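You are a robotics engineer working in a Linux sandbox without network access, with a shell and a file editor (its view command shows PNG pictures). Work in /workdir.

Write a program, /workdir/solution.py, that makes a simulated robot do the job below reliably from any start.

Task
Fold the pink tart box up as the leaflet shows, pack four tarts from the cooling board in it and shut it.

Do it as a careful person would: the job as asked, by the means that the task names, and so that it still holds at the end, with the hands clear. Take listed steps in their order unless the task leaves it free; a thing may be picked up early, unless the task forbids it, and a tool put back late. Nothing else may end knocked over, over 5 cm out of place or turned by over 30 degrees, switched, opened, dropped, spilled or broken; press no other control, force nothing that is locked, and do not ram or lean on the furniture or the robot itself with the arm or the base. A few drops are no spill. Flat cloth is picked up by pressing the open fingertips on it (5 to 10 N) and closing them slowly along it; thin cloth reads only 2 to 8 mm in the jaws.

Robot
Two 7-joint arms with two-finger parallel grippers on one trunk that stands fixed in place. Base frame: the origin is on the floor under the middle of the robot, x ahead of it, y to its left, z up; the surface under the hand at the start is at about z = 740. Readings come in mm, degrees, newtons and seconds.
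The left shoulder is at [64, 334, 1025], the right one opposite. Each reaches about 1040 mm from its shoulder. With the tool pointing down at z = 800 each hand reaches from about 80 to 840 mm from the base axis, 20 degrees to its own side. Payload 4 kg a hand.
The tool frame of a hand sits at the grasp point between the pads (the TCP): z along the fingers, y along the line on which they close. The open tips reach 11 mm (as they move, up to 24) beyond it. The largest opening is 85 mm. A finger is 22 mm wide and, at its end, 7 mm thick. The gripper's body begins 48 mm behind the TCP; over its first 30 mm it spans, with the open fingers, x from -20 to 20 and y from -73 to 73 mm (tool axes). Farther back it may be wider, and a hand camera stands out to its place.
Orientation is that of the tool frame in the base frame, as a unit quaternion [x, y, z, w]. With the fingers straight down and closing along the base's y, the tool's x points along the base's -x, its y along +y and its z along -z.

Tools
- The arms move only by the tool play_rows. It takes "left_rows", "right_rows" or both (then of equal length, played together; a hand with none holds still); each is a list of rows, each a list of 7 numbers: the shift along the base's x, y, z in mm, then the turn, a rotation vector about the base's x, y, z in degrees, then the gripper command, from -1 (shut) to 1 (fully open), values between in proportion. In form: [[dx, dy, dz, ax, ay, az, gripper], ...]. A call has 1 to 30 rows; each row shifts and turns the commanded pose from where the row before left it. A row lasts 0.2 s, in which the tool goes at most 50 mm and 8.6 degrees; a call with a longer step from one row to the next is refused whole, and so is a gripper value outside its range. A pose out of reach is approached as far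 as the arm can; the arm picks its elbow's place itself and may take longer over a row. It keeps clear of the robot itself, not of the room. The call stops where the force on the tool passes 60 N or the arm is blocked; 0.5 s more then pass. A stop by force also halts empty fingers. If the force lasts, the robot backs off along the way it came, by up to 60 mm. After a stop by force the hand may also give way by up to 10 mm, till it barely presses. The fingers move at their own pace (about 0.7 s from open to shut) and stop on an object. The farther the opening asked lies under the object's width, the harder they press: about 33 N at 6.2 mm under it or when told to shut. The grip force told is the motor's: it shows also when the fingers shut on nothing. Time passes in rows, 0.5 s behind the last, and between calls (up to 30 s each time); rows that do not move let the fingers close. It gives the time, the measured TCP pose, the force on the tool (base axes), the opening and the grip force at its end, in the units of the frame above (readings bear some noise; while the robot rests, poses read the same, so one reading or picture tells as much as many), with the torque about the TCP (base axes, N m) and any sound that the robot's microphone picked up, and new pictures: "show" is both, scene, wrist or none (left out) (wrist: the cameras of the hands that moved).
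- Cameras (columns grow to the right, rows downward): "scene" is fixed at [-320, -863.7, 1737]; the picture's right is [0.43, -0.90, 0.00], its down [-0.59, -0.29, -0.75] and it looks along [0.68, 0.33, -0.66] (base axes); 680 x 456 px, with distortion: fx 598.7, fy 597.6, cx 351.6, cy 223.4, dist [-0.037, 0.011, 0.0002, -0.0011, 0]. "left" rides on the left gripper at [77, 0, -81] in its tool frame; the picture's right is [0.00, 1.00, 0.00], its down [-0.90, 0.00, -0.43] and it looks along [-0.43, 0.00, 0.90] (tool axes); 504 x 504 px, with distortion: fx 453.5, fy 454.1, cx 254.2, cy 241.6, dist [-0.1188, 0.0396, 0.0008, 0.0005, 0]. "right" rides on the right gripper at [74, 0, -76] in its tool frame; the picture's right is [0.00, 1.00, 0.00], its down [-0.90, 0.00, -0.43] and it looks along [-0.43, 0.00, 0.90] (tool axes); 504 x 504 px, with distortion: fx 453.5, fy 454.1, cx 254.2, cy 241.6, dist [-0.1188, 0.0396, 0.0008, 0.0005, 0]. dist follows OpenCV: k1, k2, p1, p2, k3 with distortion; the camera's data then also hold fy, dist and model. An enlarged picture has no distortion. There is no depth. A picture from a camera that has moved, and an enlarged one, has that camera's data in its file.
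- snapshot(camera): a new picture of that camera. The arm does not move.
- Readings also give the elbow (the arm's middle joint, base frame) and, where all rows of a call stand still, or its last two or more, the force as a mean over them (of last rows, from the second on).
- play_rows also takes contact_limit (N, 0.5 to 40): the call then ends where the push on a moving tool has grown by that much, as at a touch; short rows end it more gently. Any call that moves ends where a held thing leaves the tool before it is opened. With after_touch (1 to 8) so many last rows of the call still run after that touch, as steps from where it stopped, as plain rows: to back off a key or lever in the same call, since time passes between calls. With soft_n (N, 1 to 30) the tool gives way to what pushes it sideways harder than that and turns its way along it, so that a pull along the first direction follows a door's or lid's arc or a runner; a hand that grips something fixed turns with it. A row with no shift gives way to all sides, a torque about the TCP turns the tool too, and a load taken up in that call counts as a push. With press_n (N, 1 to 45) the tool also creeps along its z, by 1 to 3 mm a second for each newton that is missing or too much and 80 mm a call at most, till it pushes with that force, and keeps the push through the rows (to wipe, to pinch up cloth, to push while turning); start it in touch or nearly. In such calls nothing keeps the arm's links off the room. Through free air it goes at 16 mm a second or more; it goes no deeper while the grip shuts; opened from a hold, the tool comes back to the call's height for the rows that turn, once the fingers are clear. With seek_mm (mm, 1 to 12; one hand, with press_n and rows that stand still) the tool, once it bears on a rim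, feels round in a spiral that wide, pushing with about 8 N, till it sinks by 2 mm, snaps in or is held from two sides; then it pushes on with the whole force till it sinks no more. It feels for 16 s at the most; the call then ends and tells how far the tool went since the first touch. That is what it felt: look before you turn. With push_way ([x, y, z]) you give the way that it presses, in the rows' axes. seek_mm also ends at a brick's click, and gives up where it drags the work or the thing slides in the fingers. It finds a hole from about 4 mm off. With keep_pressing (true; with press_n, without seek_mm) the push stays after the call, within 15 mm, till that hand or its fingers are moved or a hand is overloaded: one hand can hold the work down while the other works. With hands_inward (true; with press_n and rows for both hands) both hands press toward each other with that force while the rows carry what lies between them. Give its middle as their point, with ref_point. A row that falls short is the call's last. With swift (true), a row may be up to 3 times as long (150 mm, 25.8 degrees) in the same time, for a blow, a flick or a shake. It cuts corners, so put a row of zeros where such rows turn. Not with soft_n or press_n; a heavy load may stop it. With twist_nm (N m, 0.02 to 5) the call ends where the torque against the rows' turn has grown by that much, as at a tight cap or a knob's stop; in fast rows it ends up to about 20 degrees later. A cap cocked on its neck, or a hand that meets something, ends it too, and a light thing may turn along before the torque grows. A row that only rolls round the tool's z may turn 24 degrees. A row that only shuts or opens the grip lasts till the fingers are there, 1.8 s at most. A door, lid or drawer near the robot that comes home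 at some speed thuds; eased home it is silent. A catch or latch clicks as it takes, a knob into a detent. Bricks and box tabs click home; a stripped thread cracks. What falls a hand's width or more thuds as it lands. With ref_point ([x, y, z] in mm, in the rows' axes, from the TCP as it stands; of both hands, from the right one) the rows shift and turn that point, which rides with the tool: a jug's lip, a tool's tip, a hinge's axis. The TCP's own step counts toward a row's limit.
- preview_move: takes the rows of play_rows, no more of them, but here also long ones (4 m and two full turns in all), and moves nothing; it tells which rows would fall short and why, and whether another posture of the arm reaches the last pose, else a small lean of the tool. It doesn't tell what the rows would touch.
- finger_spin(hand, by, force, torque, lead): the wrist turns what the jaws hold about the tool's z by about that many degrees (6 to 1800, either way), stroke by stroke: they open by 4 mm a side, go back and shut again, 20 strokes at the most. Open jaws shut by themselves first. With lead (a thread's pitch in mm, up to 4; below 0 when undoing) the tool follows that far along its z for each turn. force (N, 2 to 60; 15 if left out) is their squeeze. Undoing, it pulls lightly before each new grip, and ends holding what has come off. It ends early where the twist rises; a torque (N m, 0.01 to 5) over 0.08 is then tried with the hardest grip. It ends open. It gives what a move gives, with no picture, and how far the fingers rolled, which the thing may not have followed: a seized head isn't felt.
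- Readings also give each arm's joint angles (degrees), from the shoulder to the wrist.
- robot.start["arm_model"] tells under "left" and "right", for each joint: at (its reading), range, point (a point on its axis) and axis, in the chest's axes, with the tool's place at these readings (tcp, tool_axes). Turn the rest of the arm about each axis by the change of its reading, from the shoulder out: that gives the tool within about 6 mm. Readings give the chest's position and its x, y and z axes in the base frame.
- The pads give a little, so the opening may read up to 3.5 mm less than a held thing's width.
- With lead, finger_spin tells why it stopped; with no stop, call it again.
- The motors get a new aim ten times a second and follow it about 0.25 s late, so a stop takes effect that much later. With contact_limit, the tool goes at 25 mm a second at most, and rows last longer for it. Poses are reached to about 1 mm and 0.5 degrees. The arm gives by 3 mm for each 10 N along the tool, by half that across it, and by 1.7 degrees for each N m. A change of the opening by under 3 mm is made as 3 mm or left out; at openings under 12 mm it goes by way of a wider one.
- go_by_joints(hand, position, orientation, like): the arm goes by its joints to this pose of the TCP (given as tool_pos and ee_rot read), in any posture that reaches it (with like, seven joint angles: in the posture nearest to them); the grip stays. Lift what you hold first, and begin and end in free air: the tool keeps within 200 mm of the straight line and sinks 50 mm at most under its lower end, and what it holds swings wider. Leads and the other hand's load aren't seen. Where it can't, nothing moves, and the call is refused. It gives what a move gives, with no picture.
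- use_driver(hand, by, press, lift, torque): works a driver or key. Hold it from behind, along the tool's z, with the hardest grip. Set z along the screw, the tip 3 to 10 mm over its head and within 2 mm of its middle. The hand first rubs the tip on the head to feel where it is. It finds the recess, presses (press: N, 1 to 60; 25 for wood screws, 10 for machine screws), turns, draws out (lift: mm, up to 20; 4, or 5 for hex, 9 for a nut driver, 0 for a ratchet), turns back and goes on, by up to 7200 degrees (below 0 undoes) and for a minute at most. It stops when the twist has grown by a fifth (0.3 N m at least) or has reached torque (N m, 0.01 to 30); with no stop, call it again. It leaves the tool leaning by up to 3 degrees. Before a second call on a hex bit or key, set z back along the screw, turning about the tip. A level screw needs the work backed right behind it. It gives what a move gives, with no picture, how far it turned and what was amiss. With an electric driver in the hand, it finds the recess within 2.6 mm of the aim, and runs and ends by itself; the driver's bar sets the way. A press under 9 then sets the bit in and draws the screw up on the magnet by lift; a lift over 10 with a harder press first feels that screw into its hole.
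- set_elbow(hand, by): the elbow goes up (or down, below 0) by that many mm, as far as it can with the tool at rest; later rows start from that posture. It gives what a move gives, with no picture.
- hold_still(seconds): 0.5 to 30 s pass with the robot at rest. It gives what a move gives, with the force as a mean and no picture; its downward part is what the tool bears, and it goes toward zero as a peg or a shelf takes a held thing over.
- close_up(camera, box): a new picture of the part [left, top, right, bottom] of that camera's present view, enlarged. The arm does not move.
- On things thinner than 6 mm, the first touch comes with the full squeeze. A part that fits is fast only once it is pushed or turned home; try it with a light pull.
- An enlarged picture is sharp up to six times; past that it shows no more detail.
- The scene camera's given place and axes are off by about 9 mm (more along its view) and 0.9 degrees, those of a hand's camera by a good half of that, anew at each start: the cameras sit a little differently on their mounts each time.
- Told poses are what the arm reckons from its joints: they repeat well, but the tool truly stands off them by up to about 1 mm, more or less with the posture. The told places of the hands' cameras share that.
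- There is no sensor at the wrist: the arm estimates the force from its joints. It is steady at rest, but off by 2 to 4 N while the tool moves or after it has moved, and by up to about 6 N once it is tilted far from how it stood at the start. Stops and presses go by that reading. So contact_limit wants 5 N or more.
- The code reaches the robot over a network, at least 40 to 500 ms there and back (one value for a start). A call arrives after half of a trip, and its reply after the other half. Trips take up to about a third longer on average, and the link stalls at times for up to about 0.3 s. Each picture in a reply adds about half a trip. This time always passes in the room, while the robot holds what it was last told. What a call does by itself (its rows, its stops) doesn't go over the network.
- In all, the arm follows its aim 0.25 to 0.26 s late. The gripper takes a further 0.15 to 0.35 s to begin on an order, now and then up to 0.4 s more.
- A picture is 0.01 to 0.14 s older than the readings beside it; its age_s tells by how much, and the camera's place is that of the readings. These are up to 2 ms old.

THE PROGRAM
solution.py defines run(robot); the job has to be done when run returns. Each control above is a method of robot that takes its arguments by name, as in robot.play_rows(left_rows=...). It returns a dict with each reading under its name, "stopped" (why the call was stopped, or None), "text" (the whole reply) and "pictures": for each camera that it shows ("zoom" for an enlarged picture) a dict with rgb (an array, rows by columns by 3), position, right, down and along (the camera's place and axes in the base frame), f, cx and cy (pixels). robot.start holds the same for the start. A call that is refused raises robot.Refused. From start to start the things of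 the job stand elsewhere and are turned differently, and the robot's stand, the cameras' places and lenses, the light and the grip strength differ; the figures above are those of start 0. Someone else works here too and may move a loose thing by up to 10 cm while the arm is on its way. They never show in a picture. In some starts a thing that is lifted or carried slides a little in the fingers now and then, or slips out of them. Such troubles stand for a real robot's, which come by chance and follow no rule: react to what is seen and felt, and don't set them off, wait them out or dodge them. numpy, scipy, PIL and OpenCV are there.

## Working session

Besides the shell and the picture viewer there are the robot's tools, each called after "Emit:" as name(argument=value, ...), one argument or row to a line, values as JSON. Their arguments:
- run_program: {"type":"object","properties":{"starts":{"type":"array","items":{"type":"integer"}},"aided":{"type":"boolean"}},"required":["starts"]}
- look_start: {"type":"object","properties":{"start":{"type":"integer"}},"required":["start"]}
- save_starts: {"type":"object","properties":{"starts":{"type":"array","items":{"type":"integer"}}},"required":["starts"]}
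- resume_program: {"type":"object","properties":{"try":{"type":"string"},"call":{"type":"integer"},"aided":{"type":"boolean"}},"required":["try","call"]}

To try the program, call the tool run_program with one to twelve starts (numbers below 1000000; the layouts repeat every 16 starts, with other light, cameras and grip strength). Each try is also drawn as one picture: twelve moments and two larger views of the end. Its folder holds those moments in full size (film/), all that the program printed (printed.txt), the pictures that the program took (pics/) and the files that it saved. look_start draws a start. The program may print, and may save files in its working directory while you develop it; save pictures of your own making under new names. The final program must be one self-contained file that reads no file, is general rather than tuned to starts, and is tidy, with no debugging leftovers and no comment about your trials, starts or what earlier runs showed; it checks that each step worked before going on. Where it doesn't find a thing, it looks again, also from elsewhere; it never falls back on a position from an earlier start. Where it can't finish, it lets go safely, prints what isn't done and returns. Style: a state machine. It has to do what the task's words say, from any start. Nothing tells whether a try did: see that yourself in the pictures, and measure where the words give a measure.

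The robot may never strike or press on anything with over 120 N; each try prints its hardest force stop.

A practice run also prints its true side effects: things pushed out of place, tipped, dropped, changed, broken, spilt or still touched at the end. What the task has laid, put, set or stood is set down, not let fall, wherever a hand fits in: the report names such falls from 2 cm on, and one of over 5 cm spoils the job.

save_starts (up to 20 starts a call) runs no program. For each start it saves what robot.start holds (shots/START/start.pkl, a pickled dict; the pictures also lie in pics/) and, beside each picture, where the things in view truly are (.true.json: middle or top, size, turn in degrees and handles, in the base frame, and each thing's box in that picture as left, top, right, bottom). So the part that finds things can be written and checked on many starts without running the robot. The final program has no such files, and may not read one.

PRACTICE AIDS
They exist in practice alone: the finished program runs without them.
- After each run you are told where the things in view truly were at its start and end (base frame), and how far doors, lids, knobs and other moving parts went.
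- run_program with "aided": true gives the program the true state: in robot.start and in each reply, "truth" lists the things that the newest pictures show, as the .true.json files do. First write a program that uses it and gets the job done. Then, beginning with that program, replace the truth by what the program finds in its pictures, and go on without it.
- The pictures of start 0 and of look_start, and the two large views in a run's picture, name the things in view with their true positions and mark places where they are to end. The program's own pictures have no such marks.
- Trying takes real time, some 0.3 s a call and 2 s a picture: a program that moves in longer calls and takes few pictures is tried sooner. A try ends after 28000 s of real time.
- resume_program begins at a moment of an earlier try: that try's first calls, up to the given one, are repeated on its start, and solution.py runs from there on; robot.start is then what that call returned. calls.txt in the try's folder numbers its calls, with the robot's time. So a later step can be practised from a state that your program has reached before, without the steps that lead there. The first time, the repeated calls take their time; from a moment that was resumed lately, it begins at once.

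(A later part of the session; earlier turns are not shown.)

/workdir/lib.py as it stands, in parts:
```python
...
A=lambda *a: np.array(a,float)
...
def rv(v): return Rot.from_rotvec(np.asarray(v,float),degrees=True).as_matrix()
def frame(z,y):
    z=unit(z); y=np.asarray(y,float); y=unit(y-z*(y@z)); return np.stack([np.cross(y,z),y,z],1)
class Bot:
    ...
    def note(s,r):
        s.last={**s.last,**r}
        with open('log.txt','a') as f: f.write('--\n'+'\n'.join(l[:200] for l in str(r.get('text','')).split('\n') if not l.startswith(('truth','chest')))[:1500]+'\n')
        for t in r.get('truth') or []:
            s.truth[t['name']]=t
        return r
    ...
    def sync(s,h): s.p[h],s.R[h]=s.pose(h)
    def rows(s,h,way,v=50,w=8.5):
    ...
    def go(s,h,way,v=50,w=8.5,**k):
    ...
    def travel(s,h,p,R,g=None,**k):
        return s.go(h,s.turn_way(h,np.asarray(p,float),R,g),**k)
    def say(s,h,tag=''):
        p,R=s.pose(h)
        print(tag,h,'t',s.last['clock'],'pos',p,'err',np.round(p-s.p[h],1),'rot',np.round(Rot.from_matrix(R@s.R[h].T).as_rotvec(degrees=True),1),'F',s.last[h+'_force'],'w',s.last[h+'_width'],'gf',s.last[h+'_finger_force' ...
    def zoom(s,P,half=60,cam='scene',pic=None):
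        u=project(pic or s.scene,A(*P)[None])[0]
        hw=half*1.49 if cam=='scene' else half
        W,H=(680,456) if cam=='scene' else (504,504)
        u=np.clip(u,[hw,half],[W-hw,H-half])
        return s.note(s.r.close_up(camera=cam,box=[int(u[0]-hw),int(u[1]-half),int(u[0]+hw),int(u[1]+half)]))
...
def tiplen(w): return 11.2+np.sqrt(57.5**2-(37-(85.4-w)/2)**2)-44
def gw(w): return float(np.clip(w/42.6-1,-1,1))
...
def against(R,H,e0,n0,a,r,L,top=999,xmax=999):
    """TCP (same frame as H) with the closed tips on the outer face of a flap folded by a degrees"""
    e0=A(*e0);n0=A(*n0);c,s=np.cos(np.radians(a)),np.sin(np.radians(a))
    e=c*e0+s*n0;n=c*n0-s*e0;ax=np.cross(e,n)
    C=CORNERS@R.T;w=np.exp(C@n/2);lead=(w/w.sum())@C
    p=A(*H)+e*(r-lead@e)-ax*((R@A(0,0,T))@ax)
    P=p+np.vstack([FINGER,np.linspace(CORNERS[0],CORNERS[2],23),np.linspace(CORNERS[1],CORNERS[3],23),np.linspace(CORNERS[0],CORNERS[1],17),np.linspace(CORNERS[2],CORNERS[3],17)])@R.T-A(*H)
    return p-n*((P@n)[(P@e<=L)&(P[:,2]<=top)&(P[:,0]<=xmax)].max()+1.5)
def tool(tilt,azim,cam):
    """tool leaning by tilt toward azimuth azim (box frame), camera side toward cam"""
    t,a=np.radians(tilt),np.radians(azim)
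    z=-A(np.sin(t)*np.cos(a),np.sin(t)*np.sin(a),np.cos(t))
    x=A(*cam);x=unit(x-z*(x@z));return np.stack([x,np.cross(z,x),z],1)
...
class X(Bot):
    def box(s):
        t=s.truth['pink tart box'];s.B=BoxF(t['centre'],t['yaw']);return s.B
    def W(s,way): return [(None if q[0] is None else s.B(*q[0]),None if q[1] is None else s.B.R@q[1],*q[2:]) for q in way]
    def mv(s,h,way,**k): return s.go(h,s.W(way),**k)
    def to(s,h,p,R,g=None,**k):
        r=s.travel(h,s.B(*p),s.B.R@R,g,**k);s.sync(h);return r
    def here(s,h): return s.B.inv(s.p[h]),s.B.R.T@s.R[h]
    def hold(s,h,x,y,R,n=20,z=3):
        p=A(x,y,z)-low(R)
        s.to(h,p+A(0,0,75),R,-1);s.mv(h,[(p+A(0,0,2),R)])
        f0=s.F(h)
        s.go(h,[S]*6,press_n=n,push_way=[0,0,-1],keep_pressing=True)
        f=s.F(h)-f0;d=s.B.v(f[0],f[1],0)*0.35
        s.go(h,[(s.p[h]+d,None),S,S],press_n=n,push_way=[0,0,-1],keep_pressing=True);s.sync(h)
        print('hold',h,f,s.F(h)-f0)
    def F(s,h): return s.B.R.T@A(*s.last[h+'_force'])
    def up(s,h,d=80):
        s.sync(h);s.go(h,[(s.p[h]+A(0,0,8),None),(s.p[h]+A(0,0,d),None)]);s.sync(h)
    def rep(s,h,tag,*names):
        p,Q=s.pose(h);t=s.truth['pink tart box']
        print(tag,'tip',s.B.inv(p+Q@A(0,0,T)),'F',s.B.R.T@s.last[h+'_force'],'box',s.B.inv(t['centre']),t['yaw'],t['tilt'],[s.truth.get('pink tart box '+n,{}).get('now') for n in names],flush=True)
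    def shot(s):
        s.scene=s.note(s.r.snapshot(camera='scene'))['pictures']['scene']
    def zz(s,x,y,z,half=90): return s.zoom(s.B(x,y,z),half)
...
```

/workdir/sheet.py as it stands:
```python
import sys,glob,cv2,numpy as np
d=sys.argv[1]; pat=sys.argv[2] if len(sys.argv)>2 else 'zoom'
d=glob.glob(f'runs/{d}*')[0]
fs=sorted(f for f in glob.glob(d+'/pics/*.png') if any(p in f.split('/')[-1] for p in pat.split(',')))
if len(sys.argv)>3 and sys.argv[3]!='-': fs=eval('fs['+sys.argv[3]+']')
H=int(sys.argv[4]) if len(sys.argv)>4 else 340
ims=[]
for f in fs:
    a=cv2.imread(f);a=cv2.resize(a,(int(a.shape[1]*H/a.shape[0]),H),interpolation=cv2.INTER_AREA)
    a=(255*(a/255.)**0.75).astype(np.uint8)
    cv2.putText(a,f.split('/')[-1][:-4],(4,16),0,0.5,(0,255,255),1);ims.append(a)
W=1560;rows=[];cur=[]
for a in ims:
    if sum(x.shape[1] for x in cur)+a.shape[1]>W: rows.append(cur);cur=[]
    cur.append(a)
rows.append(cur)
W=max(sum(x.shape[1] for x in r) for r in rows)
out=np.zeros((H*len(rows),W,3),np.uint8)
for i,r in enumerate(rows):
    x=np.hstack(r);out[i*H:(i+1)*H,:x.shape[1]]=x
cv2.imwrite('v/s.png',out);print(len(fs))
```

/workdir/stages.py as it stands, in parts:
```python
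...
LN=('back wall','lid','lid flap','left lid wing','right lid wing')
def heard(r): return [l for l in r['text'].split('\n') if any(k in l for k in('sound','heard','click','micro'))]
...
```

Emit:
resume_program(
  try="029_start4",
  call=126,
  aided=true,
)

```text
start 4: the program ran to its end; ended at 353 s after 66 calls; force stops 0; side effects: none; picture: runs/034_start4/film.png
truly, at the start (base frame, mm): pink tart box middle [597.0, -400.0, 741.0], turned 146.0 degrees; tart middle [779.0, -252.0, 759.0], turned -81.0 degrees; pink tart box inside top [596.0, -401.0, 743.0], turned 146.0 degrees; tart middle [815.0, -327.0, 759.0], turned -44.0 degrees; tart middle [743.0, -177.0, 759.0], turned -118.0 degrees; tart middle [707.0, -102.0, 759.0], turned -155.0 degrees; pink tart box lid middle [484.0, -566.0, 741.0], turned to 0.0 degrees (shut 90.0, open 0.0); pink tart box left lid wing middle [556.0, -618.0, 741.0], turned to 0.0 degrees (shut 90.0, open 0.0); pink tart box lid flap middle [431.0, -643.0, 741.0], turned to 0.0 degrees (shut 90.0, open 0.0); pink tart box right lid wing middle [409.0, -519.0, 741.0], turned to 0.0 degrees (shut 90.0, open 0.0); pink tart box back wall middle [539.0, -485.0, 741.0], turned to -0.0 degrees (shut 90.0, open 0.0); pink tart box left back ear middle [621.0, -540.0, 741.0], turned to 0.0 degrees (shut 90.0, open 0.0); pink tart box right back ear middle [459.0, -430.0, 741.0], turned to 0.0 degrees (shut 90.0, open 0.0); crate end middle [287.0, -731.0, 810.0], turned -135.0 degrees; tart box leaflet middle [754.0, -706.0, 873.0], turned -119.0 degrees; pink tart box left side middle [679.0, -455.0, 741.0], turned to 0.0 degrees (shut 90.0, open 0.0)
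truly, at the end (base frame, mm): pink tart box middle [473.0, -288.0, 741.0], turned 132.0 degrees; tart middle [779.0, -252.0, 759.0], turned -81.0 degrees; pink tart box inside top [472.0, -289.0, 743.0], turned 132.0 degrees; tart middle [815.0, -327.0, 759.0], turned -44.0 degrees; tart middle [743.0, -177.0, 759.0], turned -118.0 degrees; tart middle [707.0, -102.0, 759.0], turned -155.0 degrees; pink tart box right lid wing middle [309.0, -342.0, 822.0], turned to 95.9 degrees (shut 90.0, open 0.0); pink tart box lid middle [348.0, -402.0, 810.0], turned to 43.9 degrees (shut 90.0, open 0.0); pink tart box right back ear middle [377.0, -304.0, 763.0], turned to 81.5 degrees (shut 90.0, open 0.0); pink tart box lid flap middle [320.0, -427.0, 886.0], turned to 64.8 degrees (shut 90.0, open 0.0); pink tart box back wall middle [397.0, -357.0, 745.0], turned to 9.4 degrees (shut 90.0, open 0.0); pink tart box left lid wing middle [404.0, -446.0, 822.0], turned to 95.1 degrees (shut 90.0, open 0.0); pink tart box right side middle [421.0, -231.0, 763.0], turned to 88.6 degrees (shut 90.0, open 0.0); pink tart box left back ear middle [448.0, -381.0, 763.0], turned to 81.3 degrees (shut 90.0, open 0.0); pink tart box left side middle [525.0, -344.0, 763.0], turned to 90.0 degrees (shut 90.0, open 0.0); pink tart box wall top middle [531.0, -235.0, 785.0], turned to 82.9 degrees (shut 90.0, open 0.0)
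truly, parts that move: pink tart box lid turns from 90 (shut) to 0 (open) degrees: 0 at the start, -0.1 to 87 on the way, 43.9 at the end; pink tart box left lid wing turns from 90 (shut) to 0 (open) degrees: 0 at the start, 0 to 161.8 on the way, 95.1 at the end; pink tart box lid flap turns from 90 (shut) to 0 (open) degrees: 0 at the start, 0 to 115.9 on the way, 64.8 at the end; pink tart box right lid wing turns from 90 (shut) to 0 (open) degrees: 0 at the start, 0 to 161 on the way, 95.9 at the end; pink tart box back wall turns from 90 (shut) to 0 (open) degrees: -0 at the start, -0.2 to 9.5 on the way, 9.4 at the end; pink tart box left back ear turns from 90 (shut) to 0 (open) degrees: 0 at the start, 0 to 103.9 on the way, 81.3 at the end; pink tart box right back ear turns from 90 (shut) to 0 (open) degrees: 0 at the start, 0 to 102.4 on the way, 81.5 at the end; pink tart box left side turns from 90 (shut) to 0 (open) degrees: 0 at the start, 0 to 90.2 on the way, 90 at the end
 box [0. 0. 2.] 132.0 0 [45.7]
f=4.0 felt 159.3 tip [-57.6 235.   12.8] F [-3.2  0.8  4.6] box [0. 0. 2.] 132.0 0 [157.7]
f=8.1 felt 163.0 tip [-56.9 235.   11.1] F [-2.4  0.9  4.9] box [0. 0. 2.] 132.0 0 [161.6]
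f=6.6 felt 163.2 tip [-56.9 235.   11. ] F [-2.4  0.9  4.9] box [0. 0. 2.] 132.0 0 [161.8]
f=4.8 felt 162.4 tip [-56.6 234.6  11.5] F [-4.   1.3  3.6] box [0. 0. 2.] 132.0 0 [161.1]
f=4.1 felt 162.2 tip [-56.6 234.8  11.6] F [-3.8  0.6  3.5] box [0. 0. 2.] 132.0 0 [160.6]
f=3.9 felt 162.2 tip [-56.6 234.8  11.6] F [-4.   0.4  3.6] box [0. 0. 2.] 132.0 0 [160.6]
rest tip [-109.1  234.4   79.8] F [-1.4  0.3 -0.4] box [0. 0. 2.] 132.0 0 [95.1]
loaded tip [-10.2 323.6  -0.4] F [-0.2 13.9  4.1] box [0. 0. 2.] 132.0 0 [0.1]
lifted tip [-11.2 312.8  23.5] F [-1.1 16.4 10.3] box [ 0.1 -1.4  2. ] 132.0 0 [43.8]
f=4.0 felt 117.8 tip [-20.4 277.   26.8] F [-1.   2.3  2.3] box [0. 0. 2.] 132.0 0 [115.9]
f=0.0 felt 113.5 tip [-20.4 279.   27.7] F [-1.9  1.2  0.9] box [0. 0. 2.] 132.0 0 [111.3]
f=2.3 felt 115.4 tip [-20.2 278.   27.5] F [-1.8  1.   2.2] box [0. 0. 2.] 132.0 0 [114.0]
f=1.7 felt 115.5 tip [-20.2 277.9  27.5] F [-1.5  1.   2.2] box [0. 0. 2.] 132.0 0 [114.1]
f=0.9 felt 114.5 tip [-20.  278.4  27.8] F [-2.2  0.9  0.5] box [0. 0. 2.] 132.0 0 [113.1]
f=1.7 felt 114.4 tip [-20.  278.4  27.9] F [-2.3  0.9  0.7] box [0. 0. 2.] 132.0 0 [113.1]
rest tip [-19.7 339.9  65.6] F [-3.5 -1.6 -0.1] box [0. 0. 2.] 132.0 0 [65.2]
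hold right [ 1.7 -1.5 26.7] [ 0.3  0.2 26.7]
f=4.0 felt 158.7 tip [ 40.  195.4  21.3] F [ 2.5 -2.4  0.4] box [0. 0. 2.] 132.0 0 [157.9]
f=8.9 felt 161.7 tip [ 38.8 195.4  20.2] F [ 2.1 -1.9  0.8] box [0. 0. 2.] 132.0 0 [160.7]
f=9.3 felt 161.9 tip [ 38.8 195.4  20.1] F [ 2.1 -1.7  0.6] box [0. 0. 2.] 132.0 0 [160.8]
f=9.5 felt 161.9 tip [ 38.7 195.4  20.1] F [ 1.9 -1.7  0.5] box [0. 0. 2.] 132.0 0 [160.9]
f=9.6 felt 161.9 tip [ 38.7 195.4  20.1] F [ 1.8 -1.7  0.6] box [0. 0. 2.] 132.0 0 [160.9]
f=9.7 felt 162.2 tip [ 38.7 195.4  20. ] F [ 1.7 -1.9  0.4] box [0. 0. 2.] 132.0 0 [161.0]
rest tip [120.2 194.2  99.6] F [ 0.9 -1.8 -1.5] box [0. 0. 2.] 132.0 0 [-0.1, 0.0, 65.1, 95.1, 95.9]
hold right [ 4.5  5.2 29.4] [ 2.1  1.6 27.5]
under tip [ 70.3 209.2 -25. ] F [-1.7 -0.6 -1.6] box [0. 0. 1.] 132.0 0 [0.1, -0.1, 65.1, 95.1, 95.9]
peak tip [ 55.3  87.7 132.8] F [ 0.3  0.6 -1.8] box [-2.1 -0.8  1. ] 132.0 0 [0.1, 86.6, 64.8, 95.1, 95.9]
rest tip [127.2 225.3  25.3] F [-1.8 -3.  -0.6] box [-2.1 -0.8  1. ] 132.0 0 [9.5, 44.1, 64.8, 95.1, 95.9]
```

```bash
cd /workdir
cat > solution.py <<'EOF'
import sys
sys.path.insert(0,'/workdir')
from stages import *
def run(robot):
    b=X(robot);b.shot();b.box();h='right'
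    b.mv('left',[((250,100,150),None)])
    P=A(743,-177,752+tiplen(53))
    R=frame((0,0,-1),(0.9,0.43,0))
    if R[:,0]@A(-.43,.9,0)<0: R=R@rv([0,0,180])
    b.travel(h,P+A(0,0,130),R,gw(70),show='wrist');b.sync(h)
    b.go(h,[(P,R),S,S]);b.say(h,'down')
    for w in(55,54,53,52,51,50):
        b.go(h,[(None,None,gw(w+5)),S,S,(None,None,gw(w)),S,S,S]);b.say(h,f'w={w}')
        if b.last['right_finger_force']>3:break
    b.scene=b.scene;b.zoom(P,35)
    r=b.note(robot.hold_still(seconds=2));b.say(h,'still')
    b.go(h,[(P+A(0,0,15),R)],v=10);r=b.note(robot.hold_still(seconds=2));b.say(h,'lifted');b.zoom(P,35)
    r=b.note(robot.snapshot(camera='right'))
    b.go(h,[(P+A(0,0,0.5),R),(None,None,gw(70)),S,S,(P+A(0,0,15),R)],v=10);r=b.note(robot.hold_still(seconds=2));b.say(h,'empty');b.zoom(P,35)
EOF
tail -1 runs/034*/calls.txt
```

```text
192 353.0 s play_rows
```

Emit:
resume_program(
  try="034_start4",
  call=192,
  aided=true,
)

```text
start 4: the program ran to its end; ended at 388 s after 19 calls; force stops 0; side effects: none; picture: runs/035_start4/film.png
truly, at the start (base frame, mm): pink tart box middle [597.0, -400.0, 741.0], turned 146.0 degrees; tart middle [779.0, -252.0, 759.0], turned -81.0 degrees; pink tart box inside top [596.0, -401.0, 743.0], turned 146.0 degrees; tart middle [815.0, -327.0, 759.0], turned -44.0 degrees; tart middle [743.0, -177.0, 759.0], turned -118.0 degrees; tart middle [707.0, -102.0, 759.0], turned -155.0 degrees; pink tart box lid middle [484.0, -566.0, 741.0], turned to 0.0 degrees (shut 90.0, open 0.0); pink tart box left lid wing middle [556.0, -618.0, 741.0], turned to 0.0 degrees (shut 90.0, open 0.0); pink tart box lid flap middle [431.0, -643.0, 741.0], turned to 0.0 degrees (shut 90.0, open 0.0);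 pink tart box right lid wing middle [409.0, -519.0, 741.0], turned to 0.0 degrees (shut 90.0, open 0.0); pink tart box back wall middle [539.0, -485.0, 741.0], turned to -0.0 degrees (shut 90.0, open 0.0); pink tart box left back ear middle [621.0, -540.0, 741.0], turned to 0.0 degrees (shut 90.0, open 0.0); pink tart box right back ear middle [459.0, -430.0, 741.0], turned to 0.0 degrees (shut 90.0, open 0.0); crate end middle [287.0, -731.0, 810.0], turned -135.0 degrees; tart box leaflet middle [754.0, -706.0, 873.0], turned -119.0 degrees; pink tart box left side middle [679.0, -455.0, 741.0], turned to 0.0 degrees (shut 90.0, open 0.0)
truly, at the end (base frame, mm): pink tart box middle [473.0, -288.0, 741.0], turned 132.0 degrees; tart middle [779.0, -252.0, 759.0], turned -81.0 degrees; pink tart box inside top [472.0, -289.0, 743.0], turned 132.0 degrees; tart middle [743.0, -178.0, 759.0], turned -118.0 degrees; tart middle [707.0, -102.0, 759.0], turned -155.0 degrees; cooling board middle [761.0, -215.0, 745.0], turned -155.0 degrees; pink tart box right lid wing middle [309.0, -342.0, 822.0], turned to 95.9 degrees (shut 90.0, open 0.0); pink tart box front wall middle [534.0, -232.0, 763.0], turned to 89.4 degrees (shut 90.0, open 0.0); pink tart box wall top middle [531.0, -235.0, 785.0], turned to 82.9 degrees (shut 90.0, open 0.0); pink tart box right back ear middle [377.0, -304.0, 763.0], turned to 81.5 degrees (shut 90.0, open 0.0); pink tart box right side middle [421.0, -231.0, 763.0], turned to 88.6 degrees (shut 90.0, open 0.0); pink tart box lid middle [348.0, -402.0, 810.0], turned to 43.9 degrees (shut 90.0, open 0.0); pink tart box lid flap middle [320.0, -427.0, 886.0], turned to 64.8 degrees (shut 90.0, open 0.0); pink tart box left side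 middle [525.0, -344.0, 763.0], turned to 90.0 degrees (shut 90.0, open 0.0); pink tart box back wall middle [397.0, -357.0, 745.0], turned to 9.4 degrees (shut 90.0, open 0.0); pink tart box left back ear middle [448.0, -381.0, 763.0], turned to 81.3 degrees (shut 90.0, open 0.0)
truly, parts that move: pink tart box lid turns from 90 (shut) to 0 (open) degrees: 0 at the start, -0.1 to 87 on the way, 43.9 at the end; pink tart box left lid wing turns from 90 (shut) to 0 (open) degrees: 0 at the start, 0 to 161.8 on the way, 95.1 at the end; pink tart box lid flap turns from 90 (shut) to 0 (open) degrees: 0 at the start, 0 to 115.9 on the way, 64.8 at the end; pink tart box right lid wing turns from 90 (shut) to 0 (open) degrees: 0 at the start, 0 to 161 on the way, 95.9 at the end; pink tart box back wall turns from 90 (shut) to 0 (open) degrees: -0 at the start, -0.2 to 9.5 on the way, 9.4 at the end; pink tart box left back ear turns from 90 (shut) to 0 (open) degrees: 0 at the start, 0 to 103.9 on the way, 81.3 at the end; pink tart box right back ear turns from 90 (shut) to 0 (open) degrees: 0 at the start, 0 to 102.4 on the way, 81.5 at the end; pink tart box left side turns from 90 (shut) to 0 (open) degrees: 0 at the start, 0 to 90.2 on the way, 90 at the end
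down right t 361.3 pos [ 743.4 -176.9  773.2] err [0.4 0.1 0.4] rot [ 0.1 -0.1 -0.1] F [1.9, -1.3, -0.6] w 70.1 gf 0.0
w=55 right t 363.9 pos [ 743.4 -176.9  773.4] err [0.4 0.1 0.6] rot [ 0.1 -0.1 -0.1] F [1.9, -1.3, -0.7] w 55.0 gf 0.0
w=54 right t 366.3 pos [ 743.4 -176.9  773.4] err [0.4 0.1 0.6] rot [ 0.1 -0.1 -0.1] F [1.9, -1.3, -0.7] w 54.1 gf 0.0
w=53 right t 368.9 pos [ 743.4 -176.8  773.4] err [0.4 0.2 0.6] rot [ 0.1 -0.1 -0.1] F [2.0, -1.3, -0.7] w 53.1 gf 0.0
w=52 right t 371.3 pos [ 743.4 -176.8  773.4] err [0.4 0.2 0.6] rot [ 0.1 -0.1 -0.1] F [1.9, -1.3, -0.7] w 51.8 gf 0.1
w=51 right t 373.5 pos [ 743.4 -176.8  773.5] err [0.4 0.2 0.7] rot [ 0.2 -0.1 -0.1] F [2.0, -1.2, -0.6] w 51.2 gf 0.2
STOP right stopped in row 7 (right hand): the held thing left the tool; the commanded pose is now the measured one
w=50 right t 375.9 pos [ 743.3 -176.8  773.3] err [0. 0. 0.] rot [0. 0. 0.] F [1.7, -1.6, -0.2] w 50.9 gf 0.0
still right t 378.7 pos [ 743.3 -176.8  773.3] err [0. 0. 0.] rot [0. 0. 0.] F [1.7, -1.5, 0.0] w 50.6 gf 1.1
lifted right t 382.3 pos [ 743.6 -176.7  787.4] err [ 0.6  0.3 -0.4] rot [ 0.2 -0.1 -0.1] F [2.8, -0.4, -2.5] w 50.6 gf 0.1
empty right t 387.8 pos [ 742.7 -177.2  787.8] err [-0.3 -0.2 -0. ] rot [ 0.2 -0.1 -0.1] F [1.6, -1.0, -0.9] w 70.4 gf 0.0
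```

```bash
cd /workdir && python3 sheet.py 035 zoom,right -5: 400; tail -32 runs/035*/log.txt | cut -c1-220
```

```text
5
left_elbow: [220.0, 112.1, 1348.0]
right_tool_pos: [742.6, -176.7, 787.9]
right_ee_rot: [0.534, 0.846, 0.002, 0.0]
right_force: [1.5, -1.3, -1.2]
right_torque: [0.2, 0.47, -0.11]
right_width: 70.4
right_finger_force: 0.1
right_joint angles: [6.2, 71.5, -26.3, 34.0, 25.3, 77.6, 94.6]
right_elbow: [455.9, -293.0, 1161.0]
right joints allow a turn about the tool's z of: [290.0, -80.0]
--
clock: 387.8
left_tool_pos: [231.4, -168.4, 889.9]
left_ee_rot: [0.829, -0.368, 0.384, 0.172]
left_force: [3.1, -0.3, -1.0]
left_mean force: [2.89, -0.27, -0.99]
left_torque: [0.16, 0.35, -0.27]
left_width: 0.0
left_finger_force: 18.4
left_joint angles: [55.3, 40.5, -45.3, 128.1, 116.8, 60.3, -140.2]
left_elbow: [220.0, 112.1, 1348.0]
right_tool_pos: [742.7, -177.2, 787.8]
right_ee_rot: [0.534, 0.845, 0.002, 0.0]
right_force: [1.6, -1.0, -0.9]
right_mean force: [1.59, -1.02, -1.01]
right_torque: [0.17, 0.49, -0.11]
right_width: 70.4
right_finger_force: 0.0
right_joint angles: [6.2, 71.5, -26.3, 33.9, 25.3, 77.6, 94.7]
right_elbow: [455.9, -293.0, 1161.0]
--
6.45 times; it has an f, cx and cy of its own
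```

View /workdir/v/s.png

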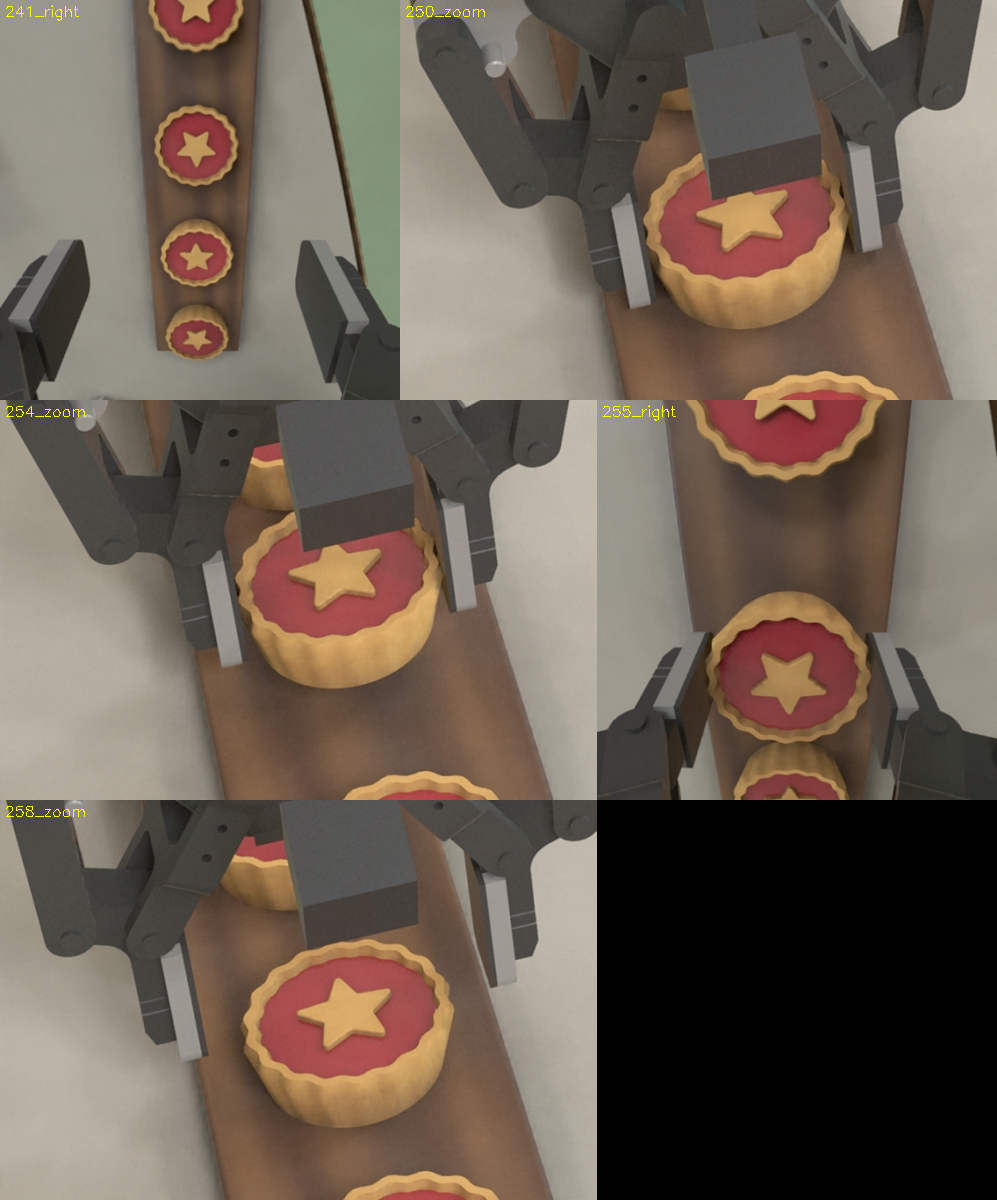

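```bash
cd /workdir && grep "right_mean" runs/035*/log.txt; cat >> stages.py <<'EOF'
def back_up3(b):
    b.box();b.to('right',(-100,0,170),V,-1);b.hold('right',-20,-25,V,28);b.box()
    h='left';R=tool(50,0,(0,0,1))
    def at(a):
        x=np.interp(a,[20,50],[68,62])
        return against(R,(x,81.6,1.5),(0,1,0),(0,0,1),a,34,44,xmax=77-x)
    b.to(h,at(0)+A(70,0,70),R,-1);b.mv(h,[(at(-8)+A(50,0,0),R),(at(-8),R)]);b.rep(h,'under',*LN)
    for a0,a1 in((0,30),(30,60),(60,94)):
        b.mv(h,[(at(a),R) for a in np.linspace(a0,a1,5)],v=9);b.rep(h,a1,*LN)
    b.note(b.r.hold_still(seconds=5));b.rep(h,'peak',*LN);b.zz(0,80,80,130)
    b.mv(h,[(at(a),R) for a in (70,45)]+[(at(45)+A(60,10,0),R),((250,60,130),R)]);b.sync(h);b.rep(h,'rest',*LN)
    b.up('right',150)
def pack(b):
    B=b.box();h='right'
    T4=[(743,-178),(707,-102),(779,-252),(815,-327)]
    for (x,y),(sx,sy),w in zip(T4,((-1,-1),(1,-1),(-1,1),(1,1)),(49,47,44,0)):
        R=B.R@tool(0,0,(-1,-1,0) if sx*sy>0 else (1,-1,0))
        P=A(x,y,755+tiplen(51))
        b.travel(h,P+A(0,0,110),R,gw(70));b.sync(h)
        b.go(h,[(P,R),S]);b.go(h,[(None,None,gw(w)),S,S]);b.say(h,f'w={w}')
        b.go(h,[(P+A(0,0,70),R)]);b.note(b.r.hold_still(seconds=1));b.say(h,'up')
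        Q=B(sx*29.5,sy*29.5,3+5+tiplen(51))
        b.go(h,[(Q+A(0,0,70),R),(Q+A(0,0,5),R)]);b.go(h,[(Q,R),S],v=5);b.say(h,'in')
        b.go(h,[(None,None,gw(58)),S,S,(Q+A(0,0,70),R)]);b.note(b.r.hold_still(seconds=1));b.say(h,'out')
    b.go(h,[(B(-120,0,200),R)]);b.zz(0,0,20,70)
EOF
cat > solution.py <<'EOF'
import sys
sys.path.insert(0,'/workdir')
from stages import *
def run(robot):
    b=X(robot);b.shot();back_up3(b);pack(b)
EOF
```

```text
right_mean force: [1.65, -1.76, -1.12]
right_mean force: [1.91, -1.28, -0.67]
right_mean force: [1.91, -1.31, -0.7]
right_mean force: [1.96, -1.3, -0.72]
right_mean force: [1.95, -1.27, -0.71]
right_mean force: [1.97, -1.22, -0.66]
right_mean force: [1.82, -1.28, -0.18]
right_mean force: [1.65, -1.56, 0.0]
right_mean force: [2.83, -0.31, -2.52]
right_mean force: [1.59, -1.02, -1.01]
```

Emit:
resume_program(
  try="034_start4",
  call=192,
  aided=true,
)

```text
start 4: the program ran to its end; ended at 451 s after 53 calls; force stops 0; side effects: none; picture: runs/036_start4/film.png
truly, at the start (base frame, mm): pink tart box middle [597.0, -400.0, 741.0], turned 146.0 degrees; tart middle [779.0, -252.0, 759.0], turned -81.0 degrees; pink tart box inside top [596.0, -401.0, 743.0], turned 146.0 degrees; tart middle [815.0, -327.0, 759.0], turned -44.0 degrees; tart middle [743.0, -177.0, 759.0], turned -118.0 degrees; tart middle [707.0, -102.0, 759.0], turned -155.0 degrees; pink tart box lid middle [484.0, -566.0, 741.0], turned to 0.0 degrees (shut 90.0, open 0.0); pink tart box left lid wing middle [556.0, -618.0, 741.0], turned to 0.0 degrees (shut 90.0, open 0.0); pink tart box lid flap middle [431.0, -643.0, 741.0], turned to 0.0 degrees (shut 90.0, open 0.0); pink tart box right lid wing middle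 [409.0, -519.0, 741.0], turned to 0.0 degrees (shut 90.0, open 0.0); pink tart box back wall middle [539.0, -485.0, 741.0], turned to -0.0 degrees (shut 90.0, open 0.0); pink tart box left back ear middle [621.0, -540.0, 741.0], turned to 0.0 degrees (shut 90.0, open 0.0); pink tart box right back ear middle [459.0, -430.0, 741.0], turned to 0.0 degrees (shut 90.0, open 0.0); crate end middle [287.0, -731.0, 810.0], turned -135.0 degrees; tart box leaflet middle [754.0, -706.0, 873.0], turned -119.0 degrees; pink tart box left side middle [679.0, -455.0, 741.0], turned to 0.0 degrees (shut 90.0, open 0.0)
truly, at the end (base frame, mm): pink tart box middle [475.0, -287.0, 741.0], turned 133.0 degrees; tart middle [516.0, -289.0, 752.0], turned -118.0 degrees; pink tart box inside top [474.0, -289.0, 743.0], turned 133.0 degrees; tart middle [477.0, -246.0, 752.0], turned -154.0 degrees; tart middle [474.0, -328.0, 752.0], turned -81.0 degrees; tart middle [815.0, -327.0, 759.0], turned -44.0 degrees; pink tart box left lid wing middle [439.0, -416.0, 853.0], turned to 95.1 degrees (shut 90.0, open 0.0); pink tart box lid flap middle [378.0, -377.0, 931.0], turned to 64.4 degrees (shut 90.0, open 0.0); pink tart box left side middle [527.0, -344.0, 763.0], turned to 88.6 degrees (shut 90.0, open 0.0); pink tart box right lid wing middle [344.0, -313.0, 853.0], turned to 95.8 degrees (shut 90.0, open 0.0); pink tart box lid middle [380.0, -375.0, 846.0], turned to 33.0 degrees (shut 90.0, open 0.0); pink tart box left front ear middle [566.0, -271.0, 764.0], turned to 89.6 degrees (shut 90.0, open 0.0); pink tart box left back ear middle [452.0, -381.0, 763.0], turned to 84.8 degrees (shut 90.0, open 0.0); pink tart box wall top middle [533.0, -234.0, 785.0], turned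 to 82.9 degrees (shut 90.0, open 0.0); pink tart box right side middle [423.0, -231.0, 763.0], turned to 88.6 degrees (shut 90.0, open 0.0); pink tart box inner wall middle [530.0, -237.0, 764.0], turned to 96.1 degrees (shut 90.0, open 0.0)
truly, parts that move: pink tart box lid turns from 90 (shut) to 0 (open) degrees: 0 at the start, 0 to 43.9 on the way, 33 at the end; pink tart box left lid wing turns from 90 (shut) to 0 (open) degrees: 0 at the start, 0 to 95.1 on the way, 95.1 at the end; pink tart box lid flap turns from 90 (shut) to 0 (open) degrees: 0 at the start, 0 to 64.8 on the way, 64.4 at the end; pink tart box right lid wing turns from 90 (shut) to 0 (open) degrees: 0 at the start, 0 to 95.9 on the way, 95.8 at the end; pink tart box back wall turns from 90 (shut) to 0 (open) degrees: -0 at the start, -0 to 89.4 on the way, 44.4 at the end; pink tart box left back ear turns from 90 (shut) to 0 (open) degrees: 0 at the start, 0 to 89.5 on the way, 84.8 at the end; pink tart box right back ear turns from 90 (shut) to 0 (open) degrees: 0 at the start, 0 to 89.5 on the way, 84.7 at the end; pink tart box left side turns from 90 (shut) to 0 (open) degrees: 0 at the start, 0 to 90 on the way, 88.6 at the end
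0.3] rot [0.  0.  0.1] F [1.5, -2.1, 2.0] w 49.6 gf 1.3
out right t 395.3 pos [ 516.3 -288.1  838. ] err [-0.4  0.4 -1.2] rot [0.  0.  0.1] F [2.3, -2.0, 0.3] w 57.9 gf 0.1
w=47 right t 402.9 pos [ 707.9 -102.5  778.3] err [ 0.9 -0.5  2.1] rot [-0.1 -0.1 -0.3] F [2.3, -0.7, -0.1] w 47.7 gf 1.4
up right t 405.5 pos [ 707.4 -102.   847.7] err [0.4 0.  1.5] rot [-0.1 -0.1 -0.3] F [1.2, -0.8, -1.7] w 47.7 gf 1.9
in right t 409.1 pos [ 477.  -245.9  771.2] err [ 0.5 -0.6  2. ] rot [ 0.2 -0.  -0.3] F [2.3, -2.2, 1.8] w 47.7 gf 2.2
out right t 412.6 pos [ 476.8 -245.4  840.5] err [ 0.3 -0.1  1.3] rot [ 0.2 -0.  -0.3] F [1.9, -1.5, 0.1] w 58.2 gf 0.1
SHORT ['right hand out of reach, approached as far as the arm can: row 7 (row 7: joint 4 at its end (1 is at the shoulder); short by 8.0 mm and 0.0 degrees)'] [5.7, 76.1, -25.6, 2.3, 25.1, 101.7, 81.1]
STOP right stopped in row 3 (right hand): the held thing left the tool; the commanded pose is now the measured one
w=44 right t 419.4 pos [ 778.6 -252.8  775.5] err [0. 0. 0.] rot [0. 0. 0.] F [2.5, -2.4, 0.5] w 46.4 gf 4.8
up right t 422.1 pos [ 778.8 -251.9  846.3] err [-0.2  0.1  0.1] rot [-0.2 -0.1  0.2] F [0.9, -1.7, 1.0] w 44.5 gf 1.0
in right t 426.7 pos [ 473.1 -328.9  769.1] err [-0.4 -0.2 -0.1] rot [-0.2 -0.1  0.2] F [2.0, -2.0, -0.8] w 44.5 gf 1.8
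out right t 430.4 pos [ 474.  -329.   839.1] err [ 0.5 -0.3 -0.1] rot [ 0.3 -0.   0.2] F [2.6, -2.1, -1.9] w 57.9 gf 0.0
SHORT ['right hand out of reach, approached as far as the arm can: row 11 (row 11: joint 4 at its end (1 is at the shoulder); short by 10.0 mm and 2.0 degrees)'] [0.1, 76.3, -2.5, 1.8, 2.6, 101.7, 7.5]
SHORT ['right hand out of reach, approached as far as the arm can: row 1 (row 1: joint 4 at its end (1 is at the shoulder); short by 13.0 mm and 1.0 degrees)'] [0.0, 77.5, -2.5, 3.3, 2.5, 98.6, 5.3]
w=0 right t 437.4 pos [ 784.1 -328.1  857.2] err [ 0.   0.1 -0.1] rot [0. 0. 0.] F [3.6, -0.7, -0.5] w 0.0 gf 18.7
SHORT ['right hand out of reach, approached as far as the arm can: row 1 (row 1: joint 4 at its end (1 is at the shoulder); short by 31.0 mm and 7.0 degrees)'] [0.0, 78.0, -2.4, 2.3, 2.5, 99.0, 4.8]
up right t 440.2 pos [ 785.2 -327.9  856.1] err [0. 0. 0.] rot [0. 0. 0.] F [1.8, -1.1, -0.6] w 0.0 gf 18.3
in right t 445.0 pos [ 433.  -285.6  769.3] err [-0.3 -0.1  0.1] rot [ 0.1 -0.1  0.1] F [2.6, -2.5, 0.4] w 0.0 gf 18.8
out right t 449.2 pos [ 433.5 -285.1  839. ] err [ 0.2  0.4 -0.2] rot [ 0.1 -0.2  0.1] F [2.7, -2.2, -0.2] w 57.9 gf 0.1
```

```bash
cd /workdir && head -12 runs/036*/printed.txt; python3 sheet.py 036 zoom -2: 500; tail -1 runs/036*/calls.txt
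```

```text
hold right [ 4.7  5.8 28. ] [ 2.4  2.5 27.9]
under tip [ 67.3 109.3 -27.4] F [-0.7 -1.8 -1.2] box [0. 0. 1.] 132.0 0 [9.4, 43.9, 64.8, 95.1, 95.9]
30 tip [ 67.6 127.4  -6.1] F [ 0.7 -1.9 -5.3] box [0. 0. 1.] 132.0 0 [19.7, 43.9, 64.8, 95.1, 95.8]
60 tip [ 63.8 118.6  14.9] F [ 4.1  1.  -6.5] box [-1.4 -0.1  1. ] 133.0 0 [54.4, 43.9, 64.8, 95.1, 95.8]
94 tip [62.8 96.4 37.7] F [-0.8  3.9 -5.3] box [-0.7 -0.7  1. ] 133.0 0 [89.4, 43.9, 64.8, 95.1, 95.8]
peak tip [63.2 95.5 37.8] F [ 0.2  2.3 -4.6] box [ 0.1 -1.4  1. ] 133.0 0 [89.4, 43.9, 64.8, 95.1, 95.8]
rest tip [231.5  60.6 113.8] F [ 0.6 -2.  -3.2] box [ 0.1 -1.4  1. ] 133.0 0 [44.4, 43.9, 64.8, 95.1, 95.8]
STOP right stopped in row 3 (right hand): the held thing left the tool; the commanded pose is now the measured one
w=49 right t 384.7 pos [ 743.5 -177.9  775.8] err [0. 0. 0.] rot [0. 0. 0.] F [2.6, -2.2, -0.5] w 58.2 gf 0.1
up right t 387.3 pos [ 743.1 -178.3  845.8] err [ 0.1 -0.3 -0.4] rot [0.  0.  0.1] F [1.1, -2.9, 0.7] w 49.3 gf 0.8
in right t 390.9 pos [ 516.6 -288.1  768.9] err [-0.1  0.4 -0.3] rot [0.  0.  0.1] F [1.5, -2.1, 2.0] w 49.6 gf 1.3
out right t 395.3 pos [ 516.3 -288.1  838. ] err [-0.4  0.4 -1.2] rot [0.  0.  0.1] F [2.3, -2.0, 0.3] w 57.9 gf 0.1
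2
245 450.9 s close_up
```

View /workdir/v/s.png

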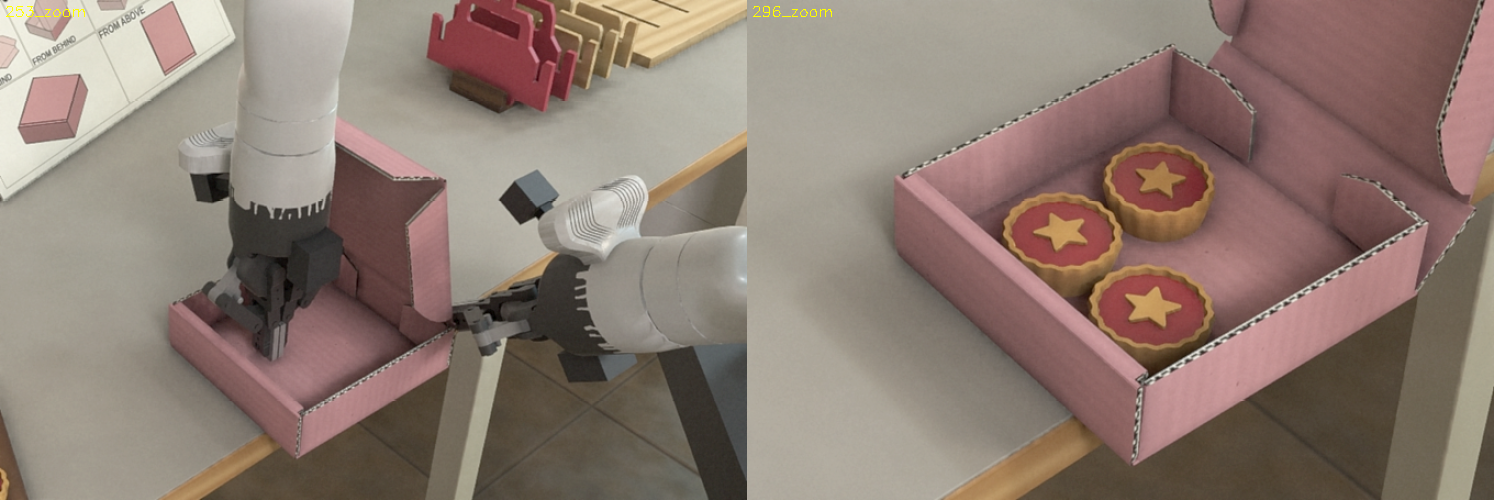

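```bash
cd /workdir
cat >> stages.py <<'EOF'
def both(b,wl,wr,**k):
    L=b.rows('left',b.W(wl),1e9,1e9);Rr=b.rows('right',b.W(wr),1e9,1e9)
    r=b.note(b.r.play_rows(left_rows=L,right_rows=Rr,**k))
    if r['stopped']: print('STOP',r['stopped']);b.sync('left');b.sync('right')
    return r
def flapf(t):
    s,c=np.sin(np.radians(t)),np.cos(np.radians(t))
    return A(0,81.6-153*s,44.6+153*c),A(0,-s,c),A(0,-c,-s)
def close4(b):
    b.box();h='right';R=tool(20,90,(-1,0,0));X0=-30
    at1=lambda a:against(R,(X0,81.6,1.5),(0,1,0),(0,0,1),a,150,198)
    at2=lambda a:against(R,(X0,81.6,44.6),(0,0,1),(0,-1,0),a,np.interp(a,[0,60],[110,90]),155)
    b.mv(h,[((-120,0,270),None)])
    b.to(h,at1(55)+A(0,20,110),R,-1);b.mv(h,[(at1(55)+A(0,20,0),R)])
    b.mv(h,[(at1(a),R) for a in np.linspace(55,90,7)],v=20);b.rep(h,90,*LN)
    b.mv(h,[(at2(a),R) for a in np.linspace(0,66,12)],v=20);b.rep(h,66,*LN)
    b.box();b.mv(h,[(at2(66),R)]);b.box()
    Q=tool(45,-45,(1,1,0))
    def g(t,a,r):
        H,e,n=flapf(t);return against(Q,H+A(35,0,0),e,n,a,r,35)
    b.to('left',g(66,60,22)+A(30,-30,30),Q,-1);b.mv('left',[(g(66,60,22),Q)]);b.zz(0,0,60,100)
    b.mv('left',[(g(66,a,22),Q) for a in range(65,106,5)]+[S],v=6);b.rep('left','guide',*LN);b.zz(0,0,60,100)
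    ts=np.linspace(66,79.5,10)[1:]
    both(b,[(g(t,105,np.interp(t,[66,79.5],[22,15])),Q) for t in ts],[(at2(t),R) for t in ts]);b.rep('left','in',*LN);b.zz(0,0,60,100)
    p=b.here('left')[0];b.mv('left',[(p+A(0,-12,3),None),(p+A(90,-60,70),None)]);b.rep(h,'free',*LN)
    a0=79.5
    for a1 in(84,88,91):
        r=b.mv(h,[(at2(a),R) for a in np.linspace(a0,a1,3)[1:]]+[S,S],v=10);b.rep(h,a1,*LN);a0=a1;print(heard(r))
        if abs(b.F(h)[2])>14:break
    b.note(b.r.hold_still(seconds=5));b.rep(h,'held',*LN)
    b.mv(h,[(at2(a0)+A(0,0,80),R),S,S,S]);b.rep(h,'up',*LN)
    b.note(b.r.hold_still(seconds=10));b.zz(0,0,40,70);b.rep(h,'later',*LN)
EOF
cat > solution.py <<'EOF'
import sys
sys.path.insert(0,'/workdir')
from stages import *
def run(robot):
    b=X(robot);b.shot();close4(b)
EOF
```

```text
(no output)
```

Emit:
resume_program(
  try="036_start4",
  call=245,
  aided=true,
)

```text
start 4: the program ran to its end; ended at 497 s after 22 calls; force stops 0; side effects: tart box lid is still touched; picture: runs/037_start4/film.png
truly, at the start (base frame, mm): pink tart box middle [597.0, -400.0, 741.0], turned 146.0 degrees; tart middle [779.0, -252.0, 759.0], turned -81.0 degrees; pink tart box inside top [596.0, -401.0, 743.0], turned 146.0 degrees; tart middle [815.0, -327.0, 759.0], turned -44.0 degrees; tart middle [743.0, -177.0, 759.0], turned -118.0 degrees; tart middle [707.0, -102.0, 759.0], turned -155.0 degrees; pink tart box lid middle [484.0, -566.0, 741.0], turned to 0.0 degrees (shut 90.0, open 0.0); pink tart box left lid wing middle [556.0, -618.0, 741.0], turned to 0.0 degrees (shut 90.0, open 0.0); pink tart box lid flap middle [431.0, -643.0, 741.0], turned to 0.0 degrees (shut 90.0, open 0.0); pink tart box right lid wing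 middle [409.0, -519.0, 741.0], turned to 0.0 degrees (shut 90.0, open 0.0); pink tart box back wall middle [539.0, -485.0, 741.0], turned to -0.0 degrees (shut 90.0, open 0.0); pink tart box left back ear middle [621.0, -540.0, 741.0], turned to 0.0 degrees (shut 90.0, open 0.0); pink tart box right back ear middle [459.0, -430.0, 741.0], turned to 0.0 degrees (shut 90.0, open 0.0); crate end middle [287.0, -731.0, 810.0], turned -135.0 degrees; tart box leaflet middle [754.0, -706.0, 873.0], turned -119.0 degrees; pink tart box left side middle [679.0, -455.0, 741.0], turned to 0.0 degrees (shut 90.0, open 0.0)
truly, at the end (base frame, mm): pink tart box middle [548.0, -218.0, 741.0], turned 143.0 degrees; tart middle [555.0, -259.0, 752.0], turned -71.0 degrees; tart middle [815.0, -327.0, 759.0], turned -44.0 degrees; pink tart box lid flap middle [568.0, -191.0, 887.0], turned to 54.3 degrees (shut 90.0, open 0.0); pink tart box lid middle [525.0, -249.0, 837.0], turned to 60.8 degrees (shut 90.0, open 0.0); pink tart box left lid wing middle [590.0, -280.0, 827.0], turned to 93.3 degrees (shut 90.0, open 0.0); pink tart box right lid wing middle [476.0, -195.0, 827.0], turned to 94.0 degrees (shut 90.0, open 0.0); pink tart box left side middle [610.0, -264.0, 763.0], turned to 88.8 degrees (shut 90.0, open 0.0); pink tart box left back ear middle [543.0, -313.0, 763.0], turned to 88.2 degrees (shut 90.0, open 0.0); pink tart box back wall middle [496.0, -288.0, 762.0], turned to 74.7 degrees (shut 90.0, open 0.0); pink tart box wall top middle [595.0, -155.0, 785.0], turned to 82.9 degrees (shut 90.0, open 0.0); pink tart box inner wall middle [593.0, -158.0, 764.0], turned to 96.1 degrees (shut 90.0, open 0.0); pink tart box right back ear middle [459.0, -250.0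, 763.0], turned to 88.2 degrees (shut 90.0, open 0.0); pink tart box left front ear middle [635.0, -185.0, 764.0], turned to 89.5 degrees (shut 90.0, open 0.0); pink tart box front wall middle [597.0, -152.0, 763.0], turned to 89.4 degrees (shut 90.0, open 0.0); pink tart box right side middle [486.0, -172.0, 763.0], turned to 88.8 degrees (shut 90.0, open 0.0)
truly, parts that move: pink tart box lid turns from 90 (shut) to 0 (open) degrees: 0 at the start, 0 to 85.7 on the way, 60.8 at the end; pink tart box left lid wing turns from 90 (shut) to 0 (open) degrees: 0 at the start, 0 to 95.1 on the way, 93.3 at the end; pink tart box lid flap turns from 90 (shut) to 0 (open) degrees: 0 at the start, 0 to 130.4 on the way, 54.3 at the end; pink tart box right lid wing turns from 90 (shut) to 0 (open) degrees: 0 at the start, 0 to 95.9 on the way, 94 at the end; pink tart box back wall turns from 90 (shut) to 0 (open) degrees: -0 at the start, -0 to 90.6 on the way, 74.7 at the end; pink tart box left back ear turns from 90 (shut) to 0 (open) degrees: 0 at the start, 0 to 91.9 on the way, 88.2 at the end; pink tart box right back ear turns from 90 (shut) to 0 (open) degrees: 0 at the start, 0 to 92 on the way, 88.2 at the end; pink tart box left side turns from 90 (shut) to 0 (open) degrees: 0 at the start, 0 to 90 on the way, 88.8 at the end
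90 tip [-29.9  90.4 147.9] F [-2.4  0.8  0.9] box [0. 0. 1.] 133.0 0 [56.6, 44.8, 64.4, 95.1, 95.8]
66 tip [-33.3   3.   90.6] F [-3.6  7.4 20.4] box [ -1.8 -50.3   1. ] 135.0 0 [70.8, 60.9, 64.4, 94.0, 94.8]
guide tip [ 34.3 -74.4  81.4] F [ 0.  -3.  -1.8] box [0. 0. 1.] 137.0 0 [82.7, 65.1, 65.6, 93.4, 94.0]
in tip [ 34.3 -82.1  52.7] F [ 1.9 -4.7 -4.2] box [ -0.1 -23.3   1. ] 143.0 0 [90.3, 71.7, 130.4, 93.4, 94.0]
free tip [-30.1 -11.1  63.8] F [-3.5  0.3  2.1] box [ -0.1 -23.3   1. ] 143.0 0 [90.1, 74.5, 69.3, 93.4, 94.0]
84 tip [-30.  -13.3  57.9] F [-2.6  0.2  1.6] box [ -0.1 -23.3   1. ] 143.0 0 [90.4, 79.5, 69.1, 93.4, 94.0]
[]
88 tip [-29.9 -14.3  53.1] F [-3.4  1.2  4.5] box [ -0.1 -23.3   1. ] 143.0 0 [90.6, 83.6, 53.0, 93.4, 94.0]
[]
91 tip [-30.1 -14.7  50.4] F [-1.7  3.1  6.5] box [ -0.1 -23.3   1. ] 143.0 0 [90.6, 85.5, 53.0, 93.3, 94.0]
[]
held tip [-30.2 -14.9  50.2] F [-1.9  2.6  6. ] box [ -0.1 -23.3   1. ] 143.0 0 [90.6, 85.7, 53.0, 93.3, 94.0]
up tip [-30.  -15.1 127.2] F [-2.  -1.8 -0.4] box [ -0.1 -23.3   1. ] 143.0 0 [74.7, 60.8, 54.3, 93.3, 94.0]
later tip [-30.  -15.  127.1] F [-2.  -1.6 -0.5] box [ -0.1 -23.3   1. ] 143.0 0 [74.7, 60.8, 54.3, 93.3, 94.0]
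```

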